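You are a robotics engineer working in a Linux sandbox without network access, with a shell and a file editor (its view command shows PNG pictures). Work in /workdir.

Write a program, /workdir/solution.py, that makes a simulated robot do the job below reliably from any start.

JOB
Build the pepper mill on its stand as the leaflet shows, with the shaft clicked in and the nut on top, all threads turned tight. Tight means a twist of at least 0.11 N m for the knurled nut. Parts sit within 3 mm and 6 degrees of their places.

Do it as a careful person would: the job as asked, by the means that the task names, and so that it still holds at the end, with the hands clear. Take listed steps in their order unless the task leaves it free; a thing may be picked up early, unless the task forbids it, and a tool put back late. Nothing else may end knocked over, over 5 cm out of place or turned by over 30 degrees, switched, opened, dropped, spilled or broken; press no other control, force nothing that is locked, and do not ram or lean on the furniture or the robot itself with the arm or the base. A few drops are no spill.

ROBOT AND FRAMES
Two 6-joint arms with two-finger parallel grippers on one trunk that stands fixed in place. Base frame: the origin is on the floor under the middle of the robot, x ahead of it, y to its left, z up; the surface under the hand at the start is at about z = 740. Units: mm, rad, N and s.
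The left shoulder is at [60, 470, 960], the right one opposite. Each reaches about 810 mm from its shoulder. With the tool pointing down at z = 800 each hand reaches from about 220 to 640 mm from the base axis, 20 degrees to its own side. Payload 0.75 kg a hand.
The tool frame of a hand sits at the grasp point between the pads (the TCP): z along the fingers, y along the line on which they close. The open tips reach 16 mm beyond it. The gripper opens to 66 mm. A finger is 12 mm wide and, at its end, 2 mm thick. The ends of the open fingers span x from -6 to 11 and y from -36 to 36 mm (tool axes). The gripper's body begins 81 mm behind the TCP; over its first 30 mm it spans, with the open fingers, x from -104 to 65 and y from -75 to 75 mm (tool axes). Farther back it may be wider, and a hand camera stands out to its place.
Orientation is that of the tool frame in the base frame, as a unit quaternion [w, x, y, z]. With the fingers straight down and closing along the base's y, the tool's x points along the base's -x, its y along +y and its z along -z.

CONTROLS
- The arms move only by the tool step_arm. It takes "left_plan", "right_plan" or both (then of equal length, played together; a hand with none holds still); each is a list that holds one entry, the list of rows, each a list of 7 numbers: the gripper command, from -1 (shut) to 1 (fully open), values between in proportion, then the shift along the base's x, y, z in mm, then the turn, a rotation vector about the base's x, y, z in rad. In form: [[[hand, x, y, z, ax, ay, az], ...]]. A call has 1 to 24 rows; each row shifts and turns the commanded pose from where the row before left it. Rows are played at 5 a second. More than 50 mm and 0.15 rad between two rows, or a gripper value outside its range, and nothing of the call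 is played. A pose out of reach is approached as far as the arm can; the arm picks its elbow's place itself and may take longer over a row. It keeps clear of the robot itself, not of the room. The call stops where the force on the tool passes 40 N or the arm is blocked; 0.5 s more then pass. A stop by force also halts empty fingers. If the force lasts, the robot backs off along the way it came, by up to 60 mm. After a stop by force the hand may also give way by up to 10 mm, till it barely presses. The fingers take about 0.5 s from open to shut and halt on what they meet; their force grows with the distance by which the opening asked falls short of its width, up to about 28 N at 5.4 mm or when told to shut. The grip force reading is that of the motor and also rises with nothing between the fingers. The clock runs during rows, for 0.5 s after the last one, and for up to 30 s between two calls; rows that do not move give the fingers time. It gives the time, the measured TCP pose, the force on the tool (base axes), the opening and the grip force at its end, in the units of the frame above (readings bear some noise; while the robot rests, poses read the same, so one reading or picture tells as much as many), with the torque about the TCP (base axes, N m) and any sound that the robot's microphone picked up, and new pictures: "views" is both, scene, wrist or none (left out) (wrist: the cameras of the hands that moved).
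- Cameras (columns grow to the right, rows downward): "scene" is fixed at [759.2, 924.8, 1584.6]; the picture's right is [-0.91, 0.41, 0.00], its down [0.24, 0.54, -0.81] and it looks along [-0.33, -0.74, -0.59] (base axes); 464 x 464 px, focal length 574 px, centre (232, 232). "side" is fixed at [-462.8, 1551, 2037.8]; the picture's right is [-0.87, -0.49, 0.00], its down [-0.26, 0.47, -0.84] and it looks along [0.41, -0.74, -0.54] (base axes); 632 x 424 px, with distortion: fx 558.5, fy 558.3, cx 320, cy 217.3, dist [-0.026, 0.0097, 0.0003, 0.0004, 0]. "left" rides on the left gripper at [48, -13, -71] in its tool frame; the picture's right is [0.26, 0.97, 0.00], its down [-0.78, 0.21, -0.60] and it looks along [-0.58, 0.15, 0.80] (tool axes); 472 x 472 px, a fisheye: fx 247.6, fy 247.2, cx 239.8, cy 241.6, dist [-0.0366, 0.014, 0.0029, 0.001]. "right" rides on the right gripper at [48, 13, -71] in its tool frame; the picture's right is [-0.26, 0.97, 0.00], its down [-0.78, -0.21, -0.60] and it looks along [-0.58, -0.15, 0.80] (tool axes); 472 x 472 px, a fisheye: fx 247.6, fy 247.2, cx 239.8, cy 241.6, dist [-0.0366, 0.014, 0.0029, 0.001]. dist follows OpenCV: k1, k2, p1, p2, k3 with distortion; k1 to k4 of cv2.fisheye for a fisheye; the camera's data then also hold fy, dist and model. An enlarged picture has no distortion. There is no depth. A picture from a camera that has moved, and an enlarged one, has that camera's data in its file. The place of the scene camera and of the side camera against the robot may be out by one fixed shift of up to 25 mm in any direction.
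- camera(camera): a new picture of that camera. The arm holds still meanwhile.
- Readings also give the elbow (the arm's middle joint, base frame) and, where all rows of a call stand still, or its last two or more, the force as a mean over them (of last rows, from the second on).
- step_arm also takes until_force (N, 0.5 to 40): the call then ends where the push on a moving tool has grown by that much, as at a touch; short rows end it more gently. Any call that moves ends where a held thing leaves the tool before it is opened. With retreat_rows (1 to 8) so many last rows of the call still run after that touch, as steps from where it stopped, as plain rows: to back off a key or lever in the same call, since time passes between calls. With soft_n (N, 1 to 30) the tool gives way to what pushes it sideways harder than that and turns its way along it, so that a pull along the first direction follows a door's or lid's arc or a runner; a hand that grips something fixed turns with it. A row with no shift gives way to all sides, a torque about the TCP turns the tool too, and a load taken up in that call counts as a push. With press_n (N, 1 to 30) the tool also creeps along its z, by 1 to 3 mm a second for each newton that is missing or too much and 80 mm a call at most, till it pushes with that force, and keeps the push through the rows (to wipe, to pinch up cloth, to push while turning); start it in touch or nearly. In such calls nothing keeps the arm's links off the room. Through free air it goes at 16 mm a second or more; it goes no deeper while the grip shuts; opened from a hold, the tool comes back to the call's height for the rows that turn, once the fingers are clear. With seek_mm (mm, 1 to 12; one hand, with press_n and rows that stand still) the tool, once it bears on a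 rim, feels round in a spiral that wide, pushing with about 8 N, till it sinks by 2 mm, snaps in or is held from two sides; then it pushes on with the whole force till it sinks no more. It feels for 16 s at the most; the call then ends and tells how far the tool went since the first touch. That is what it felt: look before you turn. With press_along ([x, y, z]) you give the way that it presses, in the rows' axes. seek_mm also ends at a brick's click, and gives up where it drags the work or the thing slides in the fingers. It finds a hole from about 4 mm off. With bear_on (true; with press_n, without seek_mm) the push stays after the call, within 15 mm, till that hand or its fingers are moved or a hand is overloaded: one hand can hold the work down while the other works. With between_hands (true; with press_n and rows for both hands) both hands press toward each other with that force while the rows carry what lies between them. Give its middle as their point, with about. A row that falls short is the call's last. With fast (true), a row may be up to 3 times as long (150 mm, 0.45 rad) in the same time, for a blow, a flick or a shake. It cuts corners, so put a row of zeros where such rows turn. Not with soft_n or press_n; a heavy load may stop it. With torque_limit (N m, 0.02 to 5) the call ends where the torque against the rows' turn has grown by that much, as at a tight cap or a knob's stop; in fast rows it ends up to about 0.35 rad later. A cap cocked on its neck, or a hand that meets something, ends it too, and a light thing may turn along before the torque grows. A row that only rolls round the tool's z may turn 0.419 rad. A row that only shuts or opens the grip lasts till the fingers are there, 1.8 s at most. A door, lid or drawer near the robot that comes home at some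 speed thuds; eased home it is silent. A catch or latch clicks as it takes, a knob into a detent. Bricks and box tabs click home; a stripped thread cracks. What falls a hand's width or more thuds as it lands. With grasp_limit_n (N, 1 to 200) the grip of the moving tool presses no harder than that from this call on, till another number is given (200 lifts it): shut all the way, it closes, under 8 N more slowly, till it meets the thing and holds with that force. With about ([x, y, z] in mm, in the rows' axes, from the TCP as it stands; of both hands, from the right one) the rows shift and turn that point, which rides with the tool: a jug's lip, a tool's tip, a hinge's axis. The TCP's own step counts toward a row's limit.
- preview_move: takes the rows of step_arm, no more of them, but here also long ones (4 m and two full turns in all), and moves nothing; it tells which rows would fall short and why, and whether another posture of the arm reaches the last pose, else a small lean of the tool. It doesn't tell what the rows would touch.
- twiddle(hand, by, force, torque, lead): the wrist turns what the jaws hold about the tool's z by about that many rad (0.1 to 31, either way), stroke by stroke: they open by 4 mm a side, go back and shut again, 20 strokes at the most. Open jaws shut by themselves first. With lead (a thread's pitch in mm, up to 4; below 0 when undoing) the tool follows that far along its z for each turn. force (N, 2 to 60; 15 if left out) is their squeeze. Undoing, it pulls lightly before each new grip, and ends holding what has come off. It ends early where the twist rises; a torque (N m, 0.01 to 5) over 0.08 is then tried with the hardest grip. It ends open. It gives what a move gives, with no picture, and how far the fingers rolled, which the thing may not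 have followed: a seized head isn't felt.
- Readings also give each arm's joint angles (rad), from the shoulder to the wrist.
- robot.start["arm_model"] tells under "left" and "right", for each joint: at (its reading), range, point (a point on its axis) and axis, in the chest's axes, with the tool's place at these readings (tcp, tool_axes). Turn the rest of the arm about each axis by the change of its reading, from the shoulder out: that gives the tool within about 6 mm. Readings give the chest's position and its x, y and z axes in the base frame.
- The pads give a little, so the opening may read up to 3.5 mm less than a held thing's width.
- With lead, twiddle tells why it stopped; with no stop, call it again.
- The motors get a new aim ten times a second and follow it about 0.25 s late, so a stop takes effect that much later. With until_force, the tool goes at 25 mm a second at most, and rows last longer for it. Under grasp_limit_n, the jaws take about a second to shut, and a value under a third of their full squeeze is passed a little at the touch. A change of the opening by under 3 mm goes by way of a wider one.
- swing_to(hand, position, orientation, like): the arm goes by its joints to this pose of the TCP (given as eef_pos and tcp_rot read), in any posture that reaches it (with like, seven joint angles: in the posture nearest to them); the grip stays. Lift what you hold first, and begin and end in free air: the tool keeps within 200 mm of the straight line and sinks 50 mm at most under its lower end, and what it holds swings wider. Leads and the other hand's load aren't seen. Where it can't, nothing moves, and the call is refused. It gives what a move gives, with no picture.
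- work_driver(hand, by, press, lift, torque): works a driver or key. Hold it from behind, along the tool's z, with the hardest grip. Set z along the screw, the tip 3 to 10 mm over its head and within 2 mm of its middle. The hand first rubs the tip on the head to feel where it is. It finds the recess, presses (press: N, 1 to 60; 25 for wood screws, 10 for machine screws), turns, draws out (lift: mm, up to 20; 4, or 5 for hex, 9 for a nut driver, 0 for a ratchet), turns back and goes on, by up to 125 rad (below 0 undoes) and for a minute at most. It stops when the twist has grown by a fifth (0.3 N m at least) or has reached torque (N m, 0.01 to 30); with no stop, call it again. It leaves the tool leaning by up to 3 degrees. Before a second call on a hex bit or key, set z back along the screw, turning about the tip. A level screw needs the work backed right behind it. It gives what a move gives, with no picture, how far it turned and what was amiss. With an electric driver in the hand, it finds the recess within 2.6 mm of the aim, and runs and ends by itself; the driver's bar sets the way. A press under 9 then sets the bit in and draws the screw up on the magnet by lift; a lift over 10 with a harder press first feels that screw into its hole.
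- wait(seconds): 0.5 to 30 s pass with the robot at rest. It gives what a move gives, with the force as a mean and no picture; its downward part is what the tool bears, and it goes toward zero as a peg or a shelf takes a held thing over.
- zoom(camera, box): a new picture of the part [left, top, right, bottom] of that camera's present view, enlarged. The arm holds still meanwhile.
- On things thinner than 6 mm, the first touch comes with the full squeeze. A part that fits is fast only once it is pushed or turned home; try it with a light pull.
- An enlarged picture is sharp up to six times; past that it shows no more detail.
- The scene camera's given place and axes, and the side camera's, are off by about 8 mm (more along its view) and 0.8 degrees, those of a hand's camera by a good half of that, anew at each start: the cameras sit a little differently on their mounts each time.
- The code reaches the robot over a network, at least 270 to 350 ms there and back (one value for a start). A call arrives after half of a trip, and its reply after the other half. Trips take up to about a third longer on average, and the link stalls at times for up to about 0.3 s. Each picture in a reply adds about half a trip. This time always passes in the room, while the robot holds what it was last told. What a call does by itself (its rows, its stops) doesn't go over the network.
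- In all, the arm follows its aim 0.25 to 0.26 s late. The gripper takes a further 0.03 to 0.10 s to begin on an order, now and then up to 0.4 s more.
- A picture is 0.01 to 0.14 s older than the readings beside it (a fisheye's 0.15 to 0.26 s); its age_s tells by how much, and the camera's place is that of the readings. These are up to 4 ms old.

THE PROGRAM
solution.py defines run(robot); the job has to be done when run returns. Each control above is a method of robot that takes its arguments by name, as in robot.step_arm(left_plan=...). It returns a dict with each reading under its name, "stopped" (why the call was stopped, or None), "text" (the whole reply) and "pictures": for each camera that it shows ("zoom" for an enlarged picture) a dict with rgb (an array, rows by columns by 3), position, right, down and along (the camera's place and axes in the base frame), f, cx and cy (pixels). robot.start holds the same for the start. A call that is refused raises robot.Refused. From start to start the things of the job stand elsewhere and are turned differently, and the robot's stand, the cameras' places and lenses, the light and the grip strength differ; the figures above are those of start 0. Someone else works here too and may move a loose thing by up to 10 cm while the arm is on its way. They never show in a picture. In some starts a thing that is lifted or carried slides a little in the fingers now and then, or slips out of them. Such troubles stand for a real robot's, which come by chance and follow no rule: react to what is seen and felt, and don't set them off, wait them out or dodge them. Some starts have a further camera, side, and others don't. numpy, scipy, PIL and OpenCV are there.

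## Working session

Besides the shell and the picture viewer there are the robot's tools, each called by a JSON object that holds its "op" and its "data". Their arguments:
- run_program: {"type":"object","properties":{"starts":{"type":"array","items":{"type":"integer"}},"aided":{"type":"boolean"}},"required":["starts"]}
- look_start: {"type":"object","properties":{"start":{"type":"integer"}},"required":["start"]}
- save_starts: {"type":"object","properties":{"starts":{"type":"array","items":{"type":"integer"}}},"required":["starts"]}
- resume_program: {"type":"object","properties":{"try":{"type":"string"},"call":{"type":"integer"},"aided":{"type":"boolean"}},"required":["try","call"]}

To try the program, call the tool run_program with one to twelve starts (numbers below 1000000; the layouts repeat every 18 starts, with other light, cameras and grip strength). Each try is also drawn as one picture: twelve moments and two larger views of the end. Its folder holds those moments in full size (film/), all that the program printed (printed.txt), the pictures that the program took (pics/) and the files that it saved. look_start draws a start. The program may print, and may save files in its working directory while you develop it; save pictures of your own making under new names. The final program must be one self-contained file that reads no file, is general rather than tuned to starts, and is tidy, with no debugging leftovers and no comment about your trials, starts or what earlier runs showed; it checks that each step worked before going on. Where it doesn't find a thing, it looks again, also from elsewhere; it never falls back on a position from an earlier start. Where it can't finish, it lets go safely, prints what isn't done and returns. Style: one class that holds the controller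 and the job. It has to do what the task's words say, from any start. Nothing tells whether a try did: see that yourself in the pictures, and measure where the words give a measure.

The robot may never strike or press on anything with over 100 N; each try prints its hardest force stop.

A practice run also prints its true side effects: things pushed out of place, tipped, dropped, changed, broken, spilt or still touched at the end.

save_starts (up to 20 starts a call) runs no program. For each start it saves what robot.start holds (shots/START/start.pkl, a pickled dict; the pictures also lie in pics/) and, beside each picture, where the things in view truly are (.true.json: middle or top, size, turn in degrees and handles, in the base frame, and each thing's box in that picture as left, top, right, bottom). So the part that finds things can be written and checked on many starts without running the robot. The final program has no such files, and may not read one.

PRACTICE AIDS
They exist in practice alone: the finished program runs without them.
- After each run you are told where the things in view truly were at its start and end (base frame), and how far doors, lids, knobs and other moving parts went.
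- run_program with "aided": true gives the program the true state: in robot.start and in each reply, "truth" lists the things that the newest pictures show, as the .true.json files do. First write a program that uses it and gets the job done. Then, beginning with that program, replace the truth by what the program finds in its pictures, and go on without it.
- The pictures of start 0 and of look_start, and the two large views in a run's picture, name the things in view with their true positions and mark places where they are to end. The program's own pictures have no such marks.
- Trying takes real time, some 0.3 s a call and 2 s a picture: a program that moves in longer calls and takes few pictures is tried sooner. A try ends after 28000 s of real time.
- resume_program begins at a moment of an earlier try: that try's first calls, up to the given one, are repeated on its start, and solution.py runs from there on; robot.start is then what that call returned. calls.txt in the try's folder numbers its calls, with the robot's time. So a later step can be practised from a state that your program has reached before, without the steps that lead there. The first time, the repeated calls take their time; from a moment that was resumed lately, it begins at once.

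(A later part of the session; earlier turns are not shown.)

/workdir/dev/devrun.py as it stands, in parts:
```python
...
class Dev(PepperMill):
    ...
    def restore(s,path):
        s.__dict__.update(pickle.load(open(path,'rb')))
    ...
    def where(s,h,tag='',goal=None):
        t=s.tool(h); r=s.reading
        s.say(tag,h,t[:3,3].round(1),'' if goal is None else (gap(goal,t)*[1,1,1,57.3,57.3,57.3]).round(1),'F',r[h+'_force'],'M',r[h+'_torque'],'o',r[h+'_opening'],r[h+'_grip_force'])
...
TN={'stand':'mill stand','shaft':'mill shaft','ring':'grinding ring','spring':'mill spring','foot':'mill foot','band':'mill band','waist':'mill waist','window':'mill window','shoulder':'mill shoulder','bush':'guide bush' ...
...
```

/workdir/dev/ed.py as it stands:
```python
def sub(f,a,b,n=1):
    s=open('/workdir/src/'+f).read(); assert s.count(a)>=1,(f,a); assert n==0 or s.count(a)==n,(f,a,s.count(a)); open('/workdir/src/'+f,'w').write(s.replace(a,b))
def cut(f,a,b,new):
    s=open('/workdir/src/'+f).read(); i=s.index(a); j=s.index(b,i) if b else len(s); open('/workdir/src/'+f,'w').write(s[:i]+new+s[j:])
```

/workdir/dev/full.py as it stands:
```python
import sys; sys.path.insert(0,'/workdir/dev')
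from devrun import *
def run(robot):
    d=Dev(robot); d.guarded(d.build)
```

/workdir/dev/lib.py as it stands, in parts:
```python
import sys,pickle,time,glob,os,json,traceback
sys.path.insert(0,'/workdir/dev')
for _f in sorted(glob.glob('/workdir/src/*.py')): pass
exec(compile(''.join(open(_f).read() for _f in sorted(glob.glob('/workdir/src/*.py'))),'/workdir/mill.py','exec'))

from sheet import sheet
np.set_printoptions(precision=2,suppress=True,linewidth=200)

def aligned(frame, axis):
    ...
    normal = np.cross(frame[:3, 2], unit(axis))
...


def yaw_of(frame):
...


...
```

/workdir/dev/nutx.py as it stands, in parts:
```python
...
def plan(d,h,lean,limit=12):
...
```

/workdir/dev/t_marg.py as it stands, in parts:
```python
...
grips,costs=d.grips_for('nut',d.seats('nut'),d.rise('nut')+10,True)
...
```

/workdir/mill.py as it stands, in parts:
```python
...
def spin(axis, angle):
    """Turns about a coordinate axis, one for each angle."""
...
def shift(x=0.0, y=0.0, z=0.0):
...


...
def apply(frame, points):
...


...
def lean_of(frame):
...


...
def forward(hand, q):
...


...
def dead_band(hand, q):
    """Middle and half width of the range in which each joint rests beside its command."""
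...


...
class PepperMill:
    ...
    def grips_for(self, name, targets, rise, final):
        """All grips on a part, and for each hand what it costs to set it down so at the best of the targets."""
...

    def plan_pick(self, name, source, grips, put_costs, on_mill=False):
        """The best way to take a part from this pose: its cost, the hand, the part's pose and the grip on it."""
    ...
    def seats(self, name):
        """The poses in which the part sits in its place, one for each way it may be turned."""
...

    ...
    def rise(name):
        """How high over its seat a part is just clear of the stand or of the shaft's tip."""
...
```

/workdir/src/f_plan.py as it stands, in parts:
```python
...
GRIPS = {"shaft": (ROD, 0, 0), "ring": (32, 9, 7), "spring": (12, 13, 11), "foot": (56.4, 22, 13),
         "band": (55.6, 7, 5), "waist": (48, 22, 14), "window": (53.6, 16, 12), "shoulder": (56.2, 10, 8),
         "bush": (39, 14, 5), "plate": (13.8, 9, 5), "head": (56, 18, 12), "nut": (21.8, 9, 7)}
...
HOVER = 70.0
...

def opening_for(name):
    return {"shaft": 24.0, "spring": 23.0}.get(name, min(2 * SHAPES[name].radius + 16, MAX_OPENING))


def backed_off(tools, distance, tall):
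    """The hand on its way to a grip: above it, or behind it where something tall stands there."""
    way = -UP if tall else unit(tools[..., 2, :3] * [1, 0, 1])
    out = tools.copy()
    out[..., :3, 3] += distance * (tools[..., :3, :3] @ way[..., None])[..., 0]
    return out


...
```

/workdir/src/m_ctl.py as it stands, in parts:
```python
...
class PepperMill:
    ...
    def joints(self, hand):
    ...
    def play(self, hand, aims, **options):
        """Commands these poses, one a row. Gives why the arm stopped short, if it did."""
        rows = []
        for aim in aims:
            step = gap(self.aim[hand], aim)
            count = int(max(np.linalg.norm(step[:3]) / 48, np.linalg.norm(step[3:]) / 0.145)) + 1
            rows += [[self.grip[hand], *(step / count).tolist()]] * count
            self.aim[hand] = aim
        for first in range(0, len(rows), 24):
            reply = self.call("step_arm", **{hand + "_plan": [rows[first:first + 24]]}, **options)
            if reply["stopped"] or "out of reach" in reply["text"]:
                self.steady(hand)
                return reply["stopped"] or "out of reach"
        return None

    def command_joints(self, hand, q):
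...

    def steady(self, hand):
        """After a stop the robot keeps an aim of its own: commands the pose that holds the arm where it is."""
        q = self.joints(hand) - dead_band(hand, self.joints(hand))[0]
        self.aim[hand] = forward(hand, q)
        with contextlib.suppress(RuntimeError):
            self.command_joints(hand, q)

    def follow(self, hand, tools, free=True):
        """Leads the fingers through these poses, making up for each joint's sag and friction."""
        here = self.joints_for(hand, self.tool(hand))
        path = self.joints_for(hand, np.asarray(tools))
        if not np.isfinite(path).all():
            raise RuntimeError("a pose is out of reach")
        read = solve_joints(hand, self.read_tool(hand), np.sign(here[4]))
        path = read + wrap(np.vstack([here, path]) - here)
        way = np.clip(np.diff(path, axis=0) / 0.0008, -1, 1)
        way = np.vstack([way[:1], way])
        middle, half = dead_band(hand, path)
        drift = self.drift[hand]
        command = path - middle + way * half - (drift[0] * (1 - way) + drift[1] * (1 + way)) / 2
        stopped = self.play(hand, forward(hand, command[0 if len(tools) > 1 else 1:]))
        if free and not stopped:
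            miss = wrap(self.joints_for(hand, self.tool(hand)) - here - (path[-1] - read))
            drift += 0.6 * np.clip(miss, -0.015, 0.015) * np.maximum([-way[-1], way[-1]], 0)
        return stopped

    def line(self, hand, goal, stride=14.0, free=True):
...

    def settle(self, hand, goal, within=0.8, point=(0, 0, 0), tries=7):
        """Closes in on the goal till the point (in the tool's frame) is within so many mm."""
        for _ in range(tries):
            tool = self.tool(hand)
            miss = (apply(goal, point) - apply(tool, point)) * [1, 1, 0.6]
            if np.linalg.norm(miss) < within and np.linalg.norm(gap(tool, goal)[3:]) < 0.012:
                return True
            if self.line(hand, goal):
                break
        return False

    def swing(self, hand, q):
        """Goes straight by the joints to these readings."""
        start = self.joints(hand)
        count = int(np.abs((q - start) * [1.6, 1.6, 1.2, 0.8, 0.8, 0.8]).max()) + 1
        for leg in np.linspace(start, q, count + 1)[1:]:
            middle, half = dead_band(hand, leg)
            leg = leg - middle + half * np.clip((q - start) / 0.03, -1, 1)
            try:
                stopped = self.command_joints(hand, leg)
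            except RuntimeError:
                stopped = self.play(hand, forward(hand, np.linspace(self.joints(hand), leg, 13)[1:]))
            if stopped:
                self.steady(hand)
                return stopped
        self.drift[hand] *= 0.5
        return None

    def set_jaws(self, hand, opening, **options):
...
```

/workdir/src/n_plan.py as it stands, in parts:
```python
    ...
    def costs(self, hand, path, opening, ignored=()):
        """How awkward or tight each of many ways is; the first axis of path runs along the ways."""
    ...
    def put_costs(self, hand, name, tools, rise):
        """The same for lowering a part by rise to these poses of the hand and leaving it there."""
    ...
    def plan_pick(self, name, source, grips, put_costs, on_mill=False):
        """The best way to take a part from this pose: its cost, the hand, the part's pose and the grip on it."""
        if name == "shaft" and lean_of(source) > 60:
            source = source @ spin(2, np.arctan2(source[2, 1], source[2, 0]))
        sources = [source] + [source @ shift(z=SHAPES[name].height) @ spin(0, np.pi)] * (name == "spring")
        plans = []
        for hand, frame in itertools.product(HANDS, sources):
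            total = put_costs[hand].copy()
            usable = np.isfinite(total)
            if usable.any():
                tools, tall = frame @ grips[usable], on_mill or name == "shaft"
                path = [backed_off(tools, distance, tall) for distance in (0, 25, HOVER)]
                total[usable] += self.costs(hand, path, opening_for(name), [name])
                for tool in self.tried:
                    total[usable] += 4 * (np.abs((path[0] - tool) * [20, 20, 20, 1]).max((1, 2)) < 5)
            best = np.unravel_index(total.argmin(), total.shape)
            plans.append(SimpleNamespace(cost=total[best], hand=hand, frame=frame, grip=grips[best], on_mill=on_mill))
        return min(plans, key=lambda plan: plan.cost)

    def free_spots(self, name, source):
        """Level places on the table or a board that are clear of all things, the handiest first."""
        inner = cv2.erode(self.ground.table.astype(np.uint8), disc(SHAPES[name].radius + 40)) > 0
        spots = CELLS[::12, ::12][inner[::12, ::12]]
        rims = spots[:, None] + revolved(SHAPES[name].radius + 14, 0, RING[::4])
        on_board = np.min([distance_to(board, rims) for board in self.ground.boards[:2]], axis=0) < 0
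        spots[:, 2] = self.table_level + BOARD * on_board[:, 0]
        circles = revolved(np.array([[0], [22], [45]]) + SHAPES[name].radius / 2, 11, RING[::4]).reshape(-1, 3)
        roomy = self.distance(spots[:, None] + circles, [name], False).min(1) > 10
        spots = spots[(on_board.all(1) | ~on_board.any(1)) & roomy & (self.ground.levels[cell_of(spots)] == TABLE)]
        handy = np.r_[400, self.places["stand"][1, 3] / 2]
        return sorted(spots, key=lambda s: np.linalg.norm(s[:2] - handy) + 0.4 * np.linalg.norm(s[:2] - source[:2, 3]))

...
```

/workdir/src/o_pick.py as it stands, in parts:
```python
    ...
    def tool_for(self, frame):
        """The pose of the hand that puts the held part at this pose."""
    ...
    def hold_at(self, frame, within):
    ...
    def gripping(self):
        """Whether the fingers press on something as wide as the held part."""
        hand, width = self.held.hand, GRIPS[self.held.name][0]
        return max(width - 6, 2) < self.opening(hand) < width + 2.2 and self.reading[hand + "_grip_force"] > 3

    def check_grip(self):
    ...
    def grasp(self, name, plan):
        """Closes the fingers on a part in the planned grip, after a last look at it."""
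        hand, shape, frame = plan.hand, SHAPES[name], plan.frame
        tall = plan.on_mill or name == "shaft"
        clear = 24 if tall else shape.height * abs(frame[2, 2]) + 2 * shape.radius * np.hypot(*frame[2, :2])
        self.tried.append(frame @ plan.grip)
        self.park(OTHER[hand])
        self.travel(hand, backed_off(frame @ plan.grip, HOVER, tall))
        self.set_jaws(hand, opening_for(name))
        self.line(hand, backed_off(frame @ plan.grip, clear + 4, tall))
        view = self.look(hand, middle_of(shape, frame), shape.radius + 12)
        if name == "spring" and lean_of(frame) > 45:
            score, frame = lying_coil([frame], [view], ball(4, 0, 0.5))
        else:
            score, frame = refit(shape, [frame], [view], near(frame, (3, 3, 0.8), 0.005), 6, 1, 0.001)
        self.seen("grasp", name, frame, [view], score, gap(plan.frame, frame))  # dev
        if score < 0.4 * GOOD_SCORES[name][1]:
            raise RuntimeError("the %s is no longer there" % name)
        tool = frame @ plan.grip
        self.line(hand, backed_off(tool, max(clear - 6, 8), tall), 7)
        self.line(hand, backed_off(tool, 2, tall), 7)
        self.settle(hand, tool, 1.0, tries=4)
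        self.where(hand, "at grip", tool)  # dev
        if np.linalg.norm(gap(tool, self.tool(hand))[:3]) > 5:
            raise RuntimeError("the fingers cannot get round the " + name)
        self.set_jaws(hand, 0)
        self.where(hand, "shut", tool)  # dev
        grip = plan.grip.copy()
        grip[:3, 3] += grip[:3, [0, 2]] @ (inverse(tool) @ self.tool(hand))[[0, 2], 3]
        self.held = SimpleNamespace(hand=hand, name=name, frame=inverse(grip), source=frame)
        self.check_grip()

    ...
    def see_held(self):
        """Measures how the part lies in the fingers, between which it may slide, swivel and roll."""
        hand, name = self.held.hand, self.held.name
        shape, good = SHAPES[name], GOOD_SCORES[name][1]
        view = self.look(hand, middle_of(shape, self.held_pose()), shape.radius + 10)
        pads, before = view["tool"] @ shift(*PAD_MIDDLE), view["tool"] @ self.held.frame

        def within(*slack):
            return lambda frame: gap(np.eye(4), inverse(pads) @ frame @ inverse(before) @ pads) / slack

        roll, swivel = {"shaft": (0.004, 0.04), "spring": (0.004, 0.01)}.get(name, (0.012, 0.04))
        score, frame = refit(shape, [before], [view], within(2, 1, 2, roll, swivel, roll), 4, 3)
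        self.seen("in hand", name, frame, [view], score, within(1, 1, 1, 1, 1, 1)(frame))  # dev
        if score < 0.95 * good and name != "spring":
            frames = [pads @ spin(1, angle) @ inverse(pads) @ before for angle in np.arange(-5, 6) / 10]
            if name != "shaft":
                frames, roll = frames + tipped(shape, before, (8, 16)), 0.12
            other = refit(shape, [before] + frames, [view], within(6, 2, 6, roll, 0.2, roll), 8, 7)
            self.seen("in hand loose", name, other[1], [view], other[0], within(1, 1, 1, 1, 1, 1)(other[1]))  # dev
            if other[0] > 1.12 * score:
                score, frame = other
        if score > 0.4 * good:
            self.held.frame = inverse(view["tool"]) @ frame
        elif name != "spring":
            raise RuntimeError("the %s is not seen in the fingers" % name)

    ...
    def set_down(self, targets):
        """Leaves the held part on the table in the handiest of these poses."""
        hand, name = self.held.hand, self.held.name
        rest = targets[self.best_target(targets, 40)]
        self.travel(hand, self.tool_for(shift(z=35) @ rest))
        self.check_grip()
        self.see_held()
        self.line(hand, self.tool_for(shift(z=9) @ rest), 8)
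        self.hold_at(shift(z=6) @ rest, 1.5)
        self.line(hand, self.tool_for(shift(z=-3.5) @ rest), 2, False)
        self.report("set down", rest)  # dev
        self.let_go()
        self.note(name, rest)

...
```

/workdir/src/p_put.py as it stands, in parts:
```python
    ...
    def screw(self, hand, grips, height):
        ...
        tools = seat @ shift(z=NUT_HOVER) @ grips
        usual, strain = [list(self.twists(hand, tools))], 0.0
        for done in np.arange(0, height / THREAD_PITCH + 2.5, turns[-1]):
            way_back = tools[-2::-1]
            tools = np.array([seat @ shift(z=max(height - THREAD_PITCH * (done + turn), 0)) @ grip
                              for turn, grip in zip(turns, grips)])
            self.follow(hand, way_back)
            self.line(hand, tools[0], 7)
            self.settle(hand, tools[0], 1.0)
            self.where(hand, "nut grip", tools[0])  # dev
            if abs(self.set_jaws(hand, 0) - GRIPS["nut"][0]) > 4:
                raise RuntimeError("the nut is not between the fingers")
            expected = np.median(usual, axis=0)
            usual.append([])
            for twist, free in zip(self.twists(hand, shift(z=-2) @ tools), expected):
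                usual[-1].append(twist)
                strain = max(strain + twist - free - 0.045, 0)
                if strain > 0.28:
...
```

```bash
cd /workdir; cat src/c_shape.py
```

```text
# ------------------------------------------------------------------ shapes and their edges

GRAIN = 0.25
RING = np.linspace(0, 2 * np.pi, 64, endpoint=False)


# A finger's corners, from its pad outward: as the room that it needs, and as the camera sees it.
FINGER = np.array([(x, y, z) for z, *xs, thick in ((16.5, -3.3, 9.8, 3.5), (-62, -20, 29, 26))
                   for x in xs for y in (0, thick)])
FINGER_PLANES = np.unique(ConvexHull([(-2.3, 0, 16.3), (9.6, 0, 16.3), (-2.3, 1.8, 16.3), (9.6, 1.8, 16.3),
                                      (-19.5, 2.5, -62), (28, 11, -62), (-19.5, 32, -62), (28, 32, -62)]
                                     ).equations.round(4), axis=0)


def revolved(r, z, angle):
    return np.stack(np.broadcast_arrays(r * np.cos(angle), r * np.sin(angle), z), -1)


def square(width, z, depth=None):
    """The corners of a closed level rectangle round the axis."""
    x, y = width / 2, (depth or width) / 2
    return [(x, y, z), (-x, y, z), (-x, -y, z), (x, -y, z), (x, y, z)]


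def solid(outline, wires=(), plain=(), clear=False):
    """A turned part from its half section (r, z; counter-clockwise), with straight edges (wires) added.

    Sides of the section listed in plain hide what lies behind them but show no edge of their own.
    """
    outline = np.reshape(outline, (-1, 2)).astype(float)
    sides = np.roll(outline, -1, 0) - outline
    normals = unit(sides[:, ::-1] * [1, -1])
    sharp = (normals * np.roll(normals, 1, 0)).sum(1) < 0.82
    blended = unit(normals + np.roll(normals, 1, 0))
    skin = []
    for k, side in enumerate(sides):
        if k not in plain and max(outline[k, 0], outline[k, 0] + side[0]) > 0:
            ends = [normals[k] if sharp[n] else blended[n] for n in (k, (k + 1) % len(sides))]
            spacing = np.clip(outline[:, 0].max() / 10, 0.6, 2)
            share = np.linspace(0, 1, int(np.linalg.norm(side) / spacing) + 2)[:, None]
            skin.append(np.hstack([outline[k] + share * side, unit(ends[0] * (1 - share) + ends[1] * share),
                                   k + 0 * share]))
    edges, tangents = [np.zeros((0, 3))], [np.zeros((0, 3))]
    for k, (r, z) in enumerate(outline):
        if sharp[k] and r > 0 and not {k, (k - 1) % len(sides)} & set(plain):
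            around = RING[::1 if r > 9 else 2]
            edges.append(revolved(r, z, around))
            tangents.append(revolved(1, 0, around + np.pi / 2))
    for wire in wires:
        for a, b in itertools.pairwise(np.array(wire, float)):
            count = int(np.clip(np.linalg.norm(b - a) / 1.2, 2, 40))
            edges.append(a + (b - a) * np.linspace(0.12, 0.88, count)[:, None])
            tangents.append(np.tile(unit(b - a), (count, 1)))
    radius, height = outline.max(0)
    section = np.zeros((int(height / GRAIN) + 6, int(radius / GRAIN) + 4), np.uint8)
    cv2.fillPoly(section, [np.round((outline / GRAIN + [0, 2]) * 16).astype(np.int32)], 1, shift=4)
    section = cv2.erode(section, np.ones((5, 5))).astype(bool) & (not clear)
    return SimpleNamespace(outline=outline, radius=radius, height=height, section=section, wired=len(wires) > 0,
                           skin=np.vstack(skin + [np.zeros((0, 5))]), edges=np.vstack(edges),
                           tangents=np.vstack(tangents))


def hidden_by(shape, frame, points, eye):
    """Which points the shape hides from the eye."""
    local, eye = apply(inverse(frame), points), apply(inverse(frame), eye)
    rays = unit(eye - local)
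    top = (shape.height * (rays[:, 2] > 0) - local[:, 2]) / (rays[:, 2] + 1e-9)
    flat = (rays[:, :2] ** 2).sum(1) + 1e-9
    nearest = -(local[:, :2] * rays[:, :2]).sum(1) / flat
    chord = np.sqrt(np.maximum(nearest ** 2 - ((local[:, :2] ** 2).sum(1) - shape.radius ** 2) / flat, 0))
    first = np.maximum.reduce([nearest - chord, top - shape.height / (np.abs(rays[:, 2]) + 1e-9), 0 * top + 0.6])
    last = np.maximum(np.minimum(nearest + chord, top), first)
    steps = first[:, None] + (last - first)[:, None] * np.linspace(0, 1, 28) ** 1.5
    x, y, z = (local[:, k, None] + rays[:, k, None] * steps for k in range(3))
    rows, columns = shape.section.shape
    return shape.section[np.clip(z / GRAIN + 2.5, 0, rows - 1).astype(int),
                         np.minimum(np.sqrt(x * x + y * y) / GRAIN + 0.5, columns - 1).astype(int)].any(1)


def behind_fingers(view, points):
    """Which points the fingers of the hand that took the view hide."""
    back = inverse(view["tool"])
    local, eye = apply(back, points), apply(back, view["frame"][:3, 3])
    hidden = np.zeros(local.shape[:-1], bool)
    for side in (1, -1):
        normals = FINGER_PLANES[:, :3] * [1, side, 1]
        levels = FINGER_PLANES[:, 3] - FINGER_PLANES[:, 1] * (view["opening"] / 2 + 0.5 + 0.8 * side)
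        near, far = normals @ eye + levels, local @ normals.T + levels
        cut = near / (near - far + 1e-9)
        hidden |= np.where(far < near, cut, 0).max(-1) < np.where(far >= near, cut, 1).min(-1).clip(max=1)
    return hidden


def in_picture(view, pixels, border=3):
    return ((pixels > border) & (pixels < np.array(view["rgb"].shape[1::-1]) - 1 - border)).all(-1)


def in_sight(view, points):
    """Which points the view shows, clear of the fingers and of what they hold."""
    flat = np.reshape(points, (-1, 3))
    clear = in_picture(view, project(view, flat)) & ~behind_fingers(view, flat)
    clear &= np.linalg.norm(flat - view["frame"][:3, 3], axis=1) > 45
    for shape, frame in view.get("blockers", ()):
        clear &= ~hidden_by(shape, frame, flat, view["frame"][:3, 3])
    return clear.reshape(np.shape(points)[:-1])


def free_pixels(view):
    """A mask of the pixels that show the room and not the hand."""
    rows, columns = view["rgb"].shape[:2]
    rays = bearings(view, np.dstack(np.meshgrid(np.arange(2, columns, 4), np.arange(2, rows, 4))))
    points = apply(view["frame"], rays * 300)
    free = ~behind_fingers(view, points) & (apply(inverse(view["tool"]), points)[..., 2] > 0) & (rays[..., 2] > 0.45)
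    return cv2.resize(cv2.erode(free.astype(np.uint8), np.ones((7, 7))), (columns, rows),
                      interpolation=cv2.INTER_NEAREST)


def contour(shape, eye):
    """Points where the shape's skin turns away from the eye, and their tangents, in its own frame."""
    r, z, out, up, side = shape.skin.T
    distance, bearing = np.hypot(eye[0], eye[1]) + 1e-6, np.arctan2(eye[1], eye[0])
    level = up * (eye[2] - z) - out * r
    cosine = -level / (out * distance + 1e-9)
    rows = np.flatnonzero(np.abs(cosine) < 1)
    facing = level[:, None] + out[:, None] * distance * np.cos(RING)
    k, n = np.nonzero((facing[:-1] * facing[1:] < 0) & (side[:-1] == side[1:])[:, None])
    share = (facing[k, n] / (facing[k, n] - facing[k + 1, n]))[:, None]
    spots = np.vstack([shape.skin[rows], shape.skin[rows], shape.skin[k] * (1 - share) + shape.skin[k + 1] * share])
    angles = bearing + np.r_[np.arccos(cosine[rows]), -np.arccos(cosine[rows]), RING[n]]
    points = revolved(spots[:, 0], spots[:, 1], angles)
    return points, unit(np.cross(revolved(spots[:, 2], spots[:, 3], angles), eye - points))


def visible_edges(shape, frame, view):
    """The edges that the view should show: points (base frame), their pixels and their normals there."""
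    eye = view["frame"][:3, 3]
    points, tangents = contour(shape, apply(inverse(frame), eye))
    points = apply(frame, np.vstack([points, shape.edges]))
    tangents = np.vstack([tangents, shape.tangents]) @ frame[:3, :3].T
    keep = in_sight(view, points) & (np.abs((unit(points - eye) * tangents).sum(1)) < 0.97)
    keep[keep] = ~hidden_by(shape, frame, points[keep], eye)
    points, pixels = points[keep], project(view, points[keep])
    along = unit(project(view, points + 0.05 * tangents[keep]) - pixels)
    return points, pixels, along[:, ::-1] * [1, -1]


# ------------------------------------------------------------------ fitting shapes to pictures


def redrawn(view, key, draw, factor=1.0):
    """The view with its picture changed by draw, and scaled by the factor."""
    if key not in view:
        view[key] = {k: v for k, v in view.items() if isinstance(k, str) and k not in ("slopes", "maps")}
        view[key].update({k: view[k] * factor for k in ("f", "fy", "cx", "cy") if k in view}, rgb=draw(view["rgb"]))
    return view[key]


def shrunk(view, point, size):
    """The view at about so many mm a pixel at this point."""
    factor = 2 ** (round(3 * np.log2(pixel_size(view, point) / size)) / 3)
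    return view if factor > 0.75 else redrawn(view, ("shrunk", factor), lambda rgb: cv2.resize(
        rgb, None, fx=factor, fy=factor, interpolation=cv2.INTER_AREA), factor)


def slopes_of(view):
    """The colour gradients of a view, in hundredths of what counts as a faint edge."""
    if "slopes" not in view:
        tone = cv2.GaussianBlur(np.log(view["rgb"].astype(np.float32) + 30), (0, 0), 1.0)
        slopes = [cv2.Sobel(tone, -1, n, 1 - n) for n in (1, 0)]
        faint = 2.5 * np.median(np.sqrt(sum((s * s).sum(-1) for s in slopes))) + 0.03
        view["slopes"] = [(s * (100 / faint)).astype(np.int16) for s in slopes]
    return view["slopes"]


def edge_strength(by_x, by_y, nx, ny):
    """How strongly the gradients speak for an edge with this normal; 1 for a faint one."""
    power = ((by_x * nx + by_y * ny) ** 2).sum(-1) - 2 * ((by_y * nx - by_x * ny) ** 2).sum(-1)
    return np.maximum(power, 0) / 10000


def edge_pull(view, pixels, normals, reach):
    """For each edge point, how far along its normal (pixels) the picture's edge lies, and how surely."""
    steps = np.arange(-int(2.5 * reach) - 2, int(2.5 * reach) + 3)
    spots = pixels[:, None] + steps[:, None] * normals[:, None]
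    power = edge_strength(*(sample(s, spots) for s in slopes_of(view)), *normals.T[:, :, None, None])
    before, here, after = (np.sqrt(power[:, k:power.shape[1] - 2 + k]) for k in range(3))
    peak = (here > before) & (here >= after)
    offset = steps[1:-1] + peak * (after - before) / (4 * here - 2 * before - 2 * after + 1e-6)
    weight = peak * here ** 2 / (1 + here ** 2) * np.exp(-0.5 * (offset / reach) ** 2)
    sure = weight.max(1)
    weight = weight * np.sqrt(here)
    return (weight * offset).sum(1) / (weight.sum(1) + 1e-9), sure


def pixel_size(view, point):
    return np.linalg.norm(point - view["frame"][:3, 3], axis=-1) / view["f"]


def fit(shape, frame, views, prior=None, reaches=(1.6, 1.2, 0.9, 0.7, 0.5, 0.4, 0.3, 0.3), slack=0.002):
    """Moves the frame till the shape's edges lie on those of the views, whose aim may be out by slack (rad).

    The prior gives, for a frame, its misfits in units of their tolerance. The search reaches so many mm,
    round by round. Gives the frame and the share of its edges that the views bear out.
    """
    probes = np.diag([0.05, 0.05, 0.05, 0.002, 0.002, 0.002])
    stiffness = np.repeat([1 / (slack * view["f"]) ** 2 for view in views], 2)
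    aims, shares = np.zeros(len(stiffness)), []
    for reach in reaches:
        normal, pull = np.diag(np.r_[0.01, 0.01, 0.01, 8, 8, 8, stiffness]), np.r_[np.zeros(6), -stiffness * aims]
        moves = np.array([nudged(frame, probe) for probe in probes])
        shares = []
        for n, view in enumerate(views):
            points, pixels, normals = visible_edges(shape, frame, view)
            if len(points) < 12:
                continue
            size = pixel_size(view, points.mean(0))
            offset, sure = edge_pull(view, pixels + aims[2 * n:2 * n + 2], normals, max(reach / size, 0.9))
            slope = np.zeros((len(points), len(pull)))
            moved = project(view, apply(moves @ inverse(frame), points)) - pixels
            slope[:, :6] = (moved * normals).sum(-1).T / np.diag(probes)
            slope[:, 6 + 2 * n:8 + 2 * n] = normals
            weight = sure * min(1, 60 / len(points)) / (0.2 + (0.15 / size) ** 2)
            normal += slope.T @ (slope * weight[:, None])
            pull += 1.4 * slope.T @ (weight * offset)
            shares.append(sure)
        if prior is not None:
            misfit = np.atleast_1d(prior(frame))
            slope = (np.array([np.atleast_1d(prior(move)) for move in moves]) - misfit).T / np.diag(probes)
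            normal[:6, :6] += slope.T @ slope
            pull[:6] -= slope.T @ misfit
        step = np.linalg.solve(normal, pull)
        frame, aims = nudged(frame, step[:6]), aims + step[6:]
    return frame, float(np.concatenate(shares).mean()) if shares else 0.0


def edge_maps(view):
    """For eight directions of the normal, how surely (in per cent) each pixel lies on such an edge."""
    if "maps" not in view:
        maps = []
        for angle in np.arange(8, dtype=np.float32) * np.float32(np.pi / 8):
            power = edge_strength(*slopes_of(view), np.cos(angle), np.sin(angle))
            strength = power / (0.6 + power)
            maps.append(strength - 0.8 * cv2.GaussianBlur(strength, (0, 0), 6))
        view["maps"] = np.rint(100 * np.array(maps)).astype(np.int8)
    return view["maps"]


def sweep(shape, frame, views, shifts, doubt=30):
    """How well the views bear out the shape's edges at each of these shifts of the frame.

    So many edge points (doubt) are counted as missing, so that a pose that shows more edges wins.
    """
    total, count = np.zeros(len(shifts)), 0
    for view in views:
        points, pixels, normals = visible_edges(shape, frame, view)
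        if len(points) == 0:
            continue
        middle = points.mean(0)
        moved = np.rint(project(view, middle + shifts) - project(view, middle)).astype(np.int32)
        pixels, maps = np.rint(pixels).astype(np.int32), edge_maps(view)
        layer = np.rint(np.arctan2(normals[:, 1], normals[:, 0]) * 8 / np.pi).astype(np.int32) % 8
        rows, columns = maps.shape[1:]
        start = np.unique((layer * rows + pixels[:, 1]) * columns + pixels[:, 0])
        some = start[::len(start) // 110 + 1, None]
        total += maps.take(some + (moved[:, 1] * columns + moved[:, 0]), mode="clip").mean(0) * len(start)
        count += len(start)
    return total / (count + doubt) / 100
```

```bash
cd /workdir; python3 - <<'E'
import sys; sys.path.insert(0,'dev')
from ed import *
# stop handling
sub('m_ctl.py','''                self.steady(hand)
                return reply["stopped"] or "out of reach"
''','''                return self.halted(hand, reply["stopped"] or "out of reach")
''')
sub('m_ctl.py','''            if stopped:
                self.steady(hand)
                return stopped
''','''            if stopped:
                return self.halted(hand, stopped)
''')
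cut('m_ctl.py','    def steady(self','    def follow(','''    def halted(self, hand, reason):
        """After a stop the robot keeps an aim of its own: commands the pose that holds the arm where it is."""
        q = self.joints(hand) - dead_band(hand, self.joints(hand))[0]
        self.aim[hand] = forward(hand, q)
        with contextlib.suppress(RuntimeError):
            self.command_joints(hand, q)
        if self.held and "left the tool" in reason:
            raise RuntimeError("the %s has slipped out of the fingers" % self.held.name)
        return reason

''')
sub('m_ctl.py','''            drift += 0.6 * np.clip(miss, -0.015, 0.015) * np.maximum([-way[-1], way[-1]], 0)
''','''            learnt = 0.5 * np.clip(miss, -0.012, 0.012) * np.maximum([-way[-1], way[-1]], 0)
            self.drift[hand] = np.clip(drift + learnt, -0.02, 0.02)
''')
cut('m_ctl.py','    def settle(self','    def swing(','''    def settle(self, hand, goal, within=0.8, point=(0, 0, 0), tries=12, upright=0.6):
        """Closes in on the goal till the point (in the tool's frame) is within so many mm.

        A miss in height counts with the factor upright. As the joints stick and slip, each try asks a little less.
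        """
        for ease in 1 + 0.15 * np.arange(tries):
            tool = self.tool(hand)
            miss = (apply(goal, point) - apply(tool, point)) * [1, 1, upright]
            if np.linalg.norm(miss) < within * ease and np.linalg.norm(gap(tool, goal)[3:]) < 0.012 * ease:
                return True
            if self.line(hand, goal):
                break
        return False

''')
# grasp
sub('o_pick.py','''        self.line(hand, backed_off(tool, max(clear - 6, 8), tall), 7)
        self.line(hand, backed_off(tool, 2, tall), 7)
        self.settle(hand, tool, 1.0, tries=4)
        self.where(hand, "at grip", tool)  # dev
        if np.linalg.norm(gap(tool, self.tool(hand))[:3]) > 5:
''','''        stopped = any(self.line(hand, backed_off(tool, distance, tall), 7) for distance in (max(clear - 6, 8), 2))
        if not stopped:
            self.settle(hand, tool, 1.0, tries=6, upright=1.2)
        self.where(hand, "at grip", tool)  # dev
        if np.linalg.norm(gap(tool, self.tool(hand))[:3]) > 5:
''')
sub('o_pick.py','self.set_jaws(hand, opening_for(name))','self.set_jaws(hand, plan.opening)')
sub('o_pick.py','''        hand, width = self.held.hand, GRIPS[self.held.name][0]
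        return max(width - 6, 2) < self.opening(hand) < width + 2.2 and self.reading[hand + "_grip_force"] > 3
''','''        hand, name = self.held.hand, self.held.name
        least, most = max(GRIPS[name][0] - 6, 2), widest(name) + 2.2
        return least < self.opening(hand) < most and self.reading[hand + "_grip_force"] > 3
''')
sub('o_pick.py','''            if other[0] > 1.12 * score:
''','''            turned_far = np.linalg.norm(gap(before, other[1])[3:]) > 0.2
            if other[0] > max(1.12 * score, 0.62 * good * turned_far):
''')
sub('o_pick.py','''        elif name != "spring":
            raise RuntimeError("the %s is not seen''','''        elif name not in ("shaft", "spring"):
            raise RuntimeError("the %s is not seen''')
sub('o_pick.py','''        self.line(hand, self.tool_for(shift(z=9) @ rest), 8)
        self.hold_at(shift(z=6) @ rest, 1.5)
        self.line(hand, self.tool_for(shift(z=-3.5) @ rest), 2, False)
''','''        if not self.line(hand, self.tool_for(shift(z=9) @ rest), 8):
            self.hold_at(shift(z=6) @ rest, 1.5)
            self.line(hand, self.tool_for(shift(z=-3.5) @ rest), 2, False)
''')
cut('f_plan.py','def opening_for(','def backed_off(','''def widest(name):
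    """The most that can lie between the fingers that hold a part."""
    return ROD if name == "shaft" else 2 * SHAPES[name].radius


def openings_for(name, frame):
    """How far the fingers open to take a part at this pose: as a rule, and where room is short."""
    roomy = {"shaft": 24.0, "spring": 23.0}.get(name, widest(name) + 16)
    tight = (GRIPS[name][0] if name == "plate" and lean_of(frame) < 45 else widest(name)) + 9
    return sorted({min(roomy, MAX_OPENING), min(tight, MAX_OPENING)}, reverse=True)


''')
cut('n_plan.py','        plans = []\n','    def free_spots','''        plans = []
        for opening, hand, frame in itertools.product(openings_for(name, source), HANDS, sources):
            if any(plan.opening > opening and np.isfinite(plan.cost) for plan in plans):
                break
            total = put_costs[hand].copy()
            usable = np.isfinite(total)
            if usable.any():
                tools, tall = frame @ grips[usable], on_mill or name == "shaft"
                path = [backed_off(tools, distance, tall) for distance in (0, 25, HOVER)]
                total[usable] += self.costs(hand, path, opening, [name])
                for tool in self.tried:
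                    total[usable] += 4 * (np.abs((path[0] - tool) * [20, 20, 20, 1]).max((1, 2)) < 5)
            best = np.unravel_index(total.argmin(), total.shape)
            plans.append(SimpleNamespace(cost=total[best], hand=hand, frame=frame, grip=grips[best],
                                         opening=opening, on_mill=on_mill))
        return min(plans, key=lambda plan: plan.cost)

''')
sub('p_put.py','''            self.settle(hand, tools[0], 1.0)
''','''            self.settle(hand, tools[0], 1.0, tries=16)
''')
E
grep -n "opening_for\|steady" src/*.py dev/t_near.py dev/t_reach.py dev/t_marg.py; cat dev/t_near.py; cat dev/t_reach.py
```

```text
dev/t_near.py:15:    room=d.clearance(h,q[ok],hand_spheres(opening_for(n)),[n]); k=np.argsort(-room)[:5]
dev/t_near.py:17:    c=d.costs(h,[backed_off(tools,x,False) for x in (0,25,HOVER)],opening_for(n),[n]); print(c.min())
dev/t_near.py:21:sp=hand_spheres(opening_for(n))
from devrun import *
class O(Dev):
    def __init__(s,ck): s.restore(ck); s.reading={}
    def say(s,*a): print(*a)
d=O('/workdir/runs/030_start43/put_bush.ck'); d.tried=[]
n='plate'
F=shift(528.5,34.4,742.4)@spin(2,np.radians(-51)); d.places[n]=F; d.table_level=742.4
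print(apply(inverse(d.places['stand']),F[:3,3]), d.places['stand'][:3,3], d.ground.levels[cell_of(F[:3,3])])
print([d.ground.levels[cell_of(F[:3,3]+[x,0,0])]-740 for x in range(0,200,15)])
on=d.grips_for(n,d.seats(n),d.rise(n)+10,True)
print(d.plan_pick(n,F,*on).cost, len(d.free_spots(n,F)))
g,_=d.grips_for(n,d.seats(n),40,False)
for h in HANDS:
    tools=(F@g).reshape(-1,4,4); q=d.joints_for(h,tools,1); pc=posture_cost(q); ok=pc<20
    room=d.clearance(h,q[ok],hand_spheres(opening_for(n)),[n]); k=np.argsort(-room)[:5]
    print(h,ok.sum(),[(round(180-lean_of(tools[ok][i])),round(room[i],1),round(pc[ok][i],1)) for i in k])
    c=d.costs(h,[backed_off(tools,x,False) for x in (0,25,HOVER)],opening_for(n),[n]); print(c.min())
try: print(d.plan_relay(n,F,on)[0].cost)
except RuntimeError as e: print(e)

sp=hand_spheres(opening_for(n))
for h in HANDS:
  for flip in (1,-1):
    tools=(F@g).reshape(-1,4,4); q=d.joints_for(h,tools,flip); pc=posture_cost(q)
    lean=(180-np.degrees(np.arccos(tools[:,2,2].clip(-1,1))))*np.sign(tools[:,2,0])
    for L in sorted(set(lean.round())):
        ok=(pc<20)&(np.abs(lean-L)<1)
        if not ok.any() or abs(L)>62: continue
        room=d.clearance(h,q[ok],sp,[n]); i=room.argmax(); t=tools[ok][i]
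        P=apply(t,sp[:,:3]); r=(d.distance(P,[n])-sp[:,3])/sp[:,4]; j=r.argmin()
        print(h,flip,L,ok.sum(),'%.1f %.1f'%(room[i],r[j]),sp[j,:4],P[j].round(),'head %.0f'%np.degrees(np.arctan2(t[1,2],t[0,2])),q[ok][i])
from devrun import *
S=pickle.load(open('runs/029_start42/ready.ck','rb')); d=PepperMill.__new__(PepperMill); d.__dict__.update(S)
print(d.places['stand'][:3,3], {h:np.degrees(e[:6]).round(1) for h,e in d.errors.items()})
def show(x,y,yaw,names):
    d.places={'stand':shift(x,y,TABLE)@spin(2,np.radians(yaw))}; d.built=[]; o=[]
    for n in SEATS:
        if n in names:
            g,c=d.grips_for(n,d.seats(n),d.rise(n)+10,True); h=min(HANDS,key=lambda h:c[h].min()); k=np.unravel_index(c[h].argmin(),c[h].shape)
            o.append('%s %s%.0f/%d l%.0f%s z%.0f'%(n[:3],h[0],c[h].min(),sum(np.isfinite(c[h]).any(0).sum() for h in HANDS),180-lean_of(g[k]),'+-'[int(g[k][2,0]<0)],apply(g[k],PAD_MIDDLE)[2]) if np.isfinite(c[h].min()) else n[:3]+' ---')
        d.places[n]=d.seats(n)[0]; d.built.append(n)
    return ' | '.join(o)
if __name__=='__main__':
  for x,y in((582,-17),(600,-20),(620,-20),(640,-60),(552,4),(553,77),(581,-103),(350,0),(320,0),(350,-150)):
    print(x,y,*['\n    %d %s'%(yaw,show(x,y,yaw,sys.argv[1:])) for yaw in(-4,20,45,70)])
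```

```bash
cd /workdir; cat > dev/t_near.py <<'E'
from devrun import *
class O(Dev):
    def __init__(s,ck): s.restore(ck); s.reading={}
    def say(s,*a): print(*a)
d=O('/workdir/runs/030_start43/put_bush.ck'); d.tried=[]; d.table_level=742.4
def test(n,F):
    d.places[n]=F
    on=ON[n]
    p=d.plan_pick(n,F,*on)
    if np.isfinite(p.cost): return 'd%d'%p.opening
    for tg in (shift(400,0,742.4),shift(400,200,742.4),shift(400,-200,742.4)):
        p=d.plan_pick(n,F,*d.grips_for(n,tg@spin(2,RING[::2]),40,False)) if lean_of(F)<1 else p
        if np.isfinite(p.cost): return 'r%d'%p.opening
    return '---'
ON={n:d.grips_for(n,d.seats(n),d.rise(n)+10,True) for n in ('plate','nut','head')}
print(test('plate',shift(528.5,34.4,742.4)@spin(2,np.radians(-51))))
st=d.places['stand']; print(st[:3,3],np.degrees(yaw_of(st)))
for n in ('plate','nut','head'):
    print(n); r=SHAPES[n].radius
    for x in (-69-r-15,-69-r-3,-45,0,45,69+r+3,69+r+15):
        row=[]
        for y in (-54-r-15,-54-r-3,-42,0,42,54+r+3,54+r+15):
            on=abs(x)<69 and abs(y)<54
            p=apply(st,[x,y,22*on])
            row.append('  o' if np.hypot(x,y)<28+r else test(n,shift(*p)))
        print(row)
    d.places.pop(n)
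E
time python3 dev/t_near.py
```

```text
d22
[446.67  80.31 740.74] 24.797782185087428
plate
['d42', 'd42', 'd42', 'd42', 'd42', 'd42', 'd42']
['d42', 'd42', 'd42', 'd42', 'd42', 'd42', 'd42']
['d42', 'd42', 'd42', 'd42', 'd42', 'd42', 'd42']
['d42', 'd22', 'd42', '  o', 'd42', 'd42', 'd42']
['d42', '---', 'd42', '---', 'd42', 'd42', 'd42']
['d42', '---', '---', '---', 'd42', 'd42', 'd42']
['d42', 'd22', 'd22', 'd42', 'd42', 'd42', 'd42']
nut
['d37', 'd37', 'd37', 'd37', 'd37', 'd37', 'd37']
['d37', 'd37', 'd37', 'd37', 'd37', 'd37', 'd37']
['d37', 'd37', 'd37', 'd37', 'd37', 'd37', 'd37']
['d37', '---', 'd37', '  o', 'd37', 'd37', 'd37']
['d37', '---', 'd37', 'd37', 'd37', 'd37', 'd37']
['---', '---', '---', '---', 'd37', 'd37', 'd37']
['d30', 'd37', 'd30', 'd37', 'd37', 'd37', 'd37']
head
['d66', 'd66', 'd66', 'd66', 'd66', 'd66', 'd66']
['d66', 'd66', 'd66', 'd66', 'd66', 'd66', 'd66']
['d66', 'd66', 'd66', '  o', 'd66', 'd66', 'd66']
['d66', 'd66', '  o', '  o', '  o', 'd66', 'd66']
['d66', '---', '---', '  o', 'd66', 'd66', 'd66']
['d66', 'd66', '---', '---', 'd66', 'd66', 'd66']
['d66', 'd66', 'd66', 'd66', 'd66', 'd66', 'd66']
real	0m51.879s
user	1m39.181s
sys	0m0.510s
```

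```bash
cd /workdir; cat > dev/t_all.py <<'E'
from devrun import *
class O(Dev):
    def __init__(s,ck): s.restore(ck); s.reading={}
    def say(s,*a): print(*a)
for run in sys.argv[1:]:
    d=O('/workdir/runs/%s/ready.ck'%run); d.tried=[]; o=[]
    for n in SEATS:
        t=d.truth.get(TN[n])
        if t and n!='shaft' and t['tilt']<3: d.places[n]=shift(*(np.array(t['centre'])-[0,0,SHAPES[n].height/2-2]))
    for n in SEATS:
        if n in d.places and n!='shaft':
            on=d.grips_for(n,d.seats(n),d.rise(n)+10,True); p=d.plan_pick(n,d.places[n],*on)
            o.append('%s %s%.0f l%.0f%s z%.0f%s'%(n[:3],p.hand[0],p.cost,180-lean_of(p.grip),'+-'[int(p.grip[2,0]<0)],apply(p.grip,[3.6,0,16.3])[2],'!'*int(p.opening<openings_for(n,d.places[n])[0])) if np.isfinite(p.cost) else '%s relay(%.0f)'%(n[:3],min(c.min() for c in on[1].values())))
        d.places[n]=d.seats(n)[0]; d.built.append(n)
    print(run[-2:],' | '.join(o))
E
(python3 dev/t_all.py 030_start39 030_start41 030_start42 030_start43 030_start45 029_start40 > v/p1.txt 2>&1 &  python3 dev/t_all.py 030_start46 030_start48 030_start50 030_start51 030_start53 029_start47 > v/p2.txt 2>&1; wait); cat v/p1.txt v/p2.txt
```

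```text
39 rin l6 l44+ z8 | spr r7 l42+ z9 | foo l5 l44+ z14 | ban l5 l42+ z7 | wai l4 l46+ z13 | win l4 l44+ z9 | sho l4 l34+ z6 | bus r4 l46+ z14 | pla r4 l42+ z9 | hea l2 l34+ z10 | nut r7 l42+ z8
41 rin r8 l46+ z8 | spr r7 l44+ z9 | foo l7 l44+ z14 | ban l8 l42+ z7 | wai l4 l44+ z13 | win l5 l46+ z9 | sho l4 l44+ z7 | bus r5 l46+ z14 | pla r4 l44+ z9 | hea l3 l44+ z11 | nut r6 l46+ z8
42 rin r8 l44+ z8 | spr r7 l42+ z9 | foo l10 l54+ z17 | ban l9 l46+ z7 | wai l7 l54+ z16 | win r9 l46+ z9 | sho r5 l44+ z7 | bus r5 l46+ z14 | pla r4 l44+ z9 | hea l11 l54- z10 | nut r6 l44+ z8
43 rin r7 l44+ z8 | spr r7 l42+ z9 | foo l4 l46+ z14 | ban l8 l44+ z8 | wai l5 l44+ z13 | win l3 l24+ z7 | sho l5 l12+ z5 | bus r8 l40+ z13 | pla r6 l46+ z10 | hea l4 l34+ z10 | nut r6 l44+ z8
45 rin r6 l42+ z7 | spr r6 l42+ z9 | foo l5 l46+ z14 | ban l5 l42+ z7 | wai l4 l44+ z13 | win l4 l24+ z7 | sho l4 l34+ z6 | bus r4 l12+ z11 | pla r3 l12+ z6 | hea l3 l34+ z10 | nut l5 l34+ z7
40 rin r7 l42+ z7 | spr r7 l42+ z9 | foo l4 l46+ z14 | ban l5 l42+ z7 | wai l4 l46+ z13 | win l4 l44+ z9 | sho l3 l34+ z6 | bus r4 l42+ z14 | pla r4 l42+ z9 | hea l4 l40+ z13 | nut r5 l44+ z8
46 rin r5 l44+ z8 | spr r6 l42+ z9 | foo l4 l46+ z14 | ban l4 l42+ z7 | wai r5 l44+ z13 | win l3 l24+ z7 | sho l3 l34+ z6 | bus r4 l34+ z13 | pla r3 l34+ z8 | hea l1 l24+ z9 | nut l4 l12+ z5
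48 rin l7 l42+ z7 | spr l7 l42+ z9 | foo l5 l46+ z14 | ban l6 l44+ z8 | wai l4 l46+ z13 | win l4 l24+ z7 | sho l6 l44+ z7 | bus r11 l54+ z14 | pla r17 l54- z8 | hea l2 l34+ z10 | nut r19 l54- z8
50 rin r5 l44+ z8 | spr r6 l42+ z9 | foo l4 l46+ z14 | ban l5 l44+ z7 | wai l5 l44+ z13 | win l4 l24+ z7 | sho l4 l12+ z4 | bus r5 l34+ z13 | pla r3 l34+ z8 | hea l2 l24+ z9 | nut r5 l34+ z7
51 rin r6 l44+ z8 | spr r7 l42+ z9 | foo l4 l46+ z14 | ban l4 l42+ z7 | wai l5 l44+ z13 | win l3 l24+ z7 | sho l4 l34+ z6 | bus r5 l42+ z14 | pla r3 l44+ z9 | hea l2 l24+ z9 | nut r5 l46+ z8
53 rin r7 l42+ z7 | spr r6 l42+ z9 | foo l4 l46+ z14 | ban l5 l42+ z7 | wai l5 l44+ z13 | win l4 l24+ z7 | sho l3 l34+ z6 | bus r4 l42+ z14 | pla r4 l42+ z9 | hea l2 l34+ z10 | nut l5 l34+ z7
47 rin r8 l42+ z7 | spr r12 l44+ z19 | foo l4 l46+ z14 | ban l6 l42+ z7 | wai r7 l44+ z13 | win l4 l24+ z7 | sho l3 l34+ z6 | bus r4 l34+ z13 | pla r4 l34+ z8 | hea l2 l34+ z10 | nut r6 l34+ z7
```

```bash
cd /workdir; python3 dev/build.py; dev/mk; rm -rf src_bak6; cp -r src src_bak6; cp dev/full.py solution.py
```

```text
2322 lines; long: []
unused globals []
classes 1 unused methods []
unknown self attrs set() unread []
```

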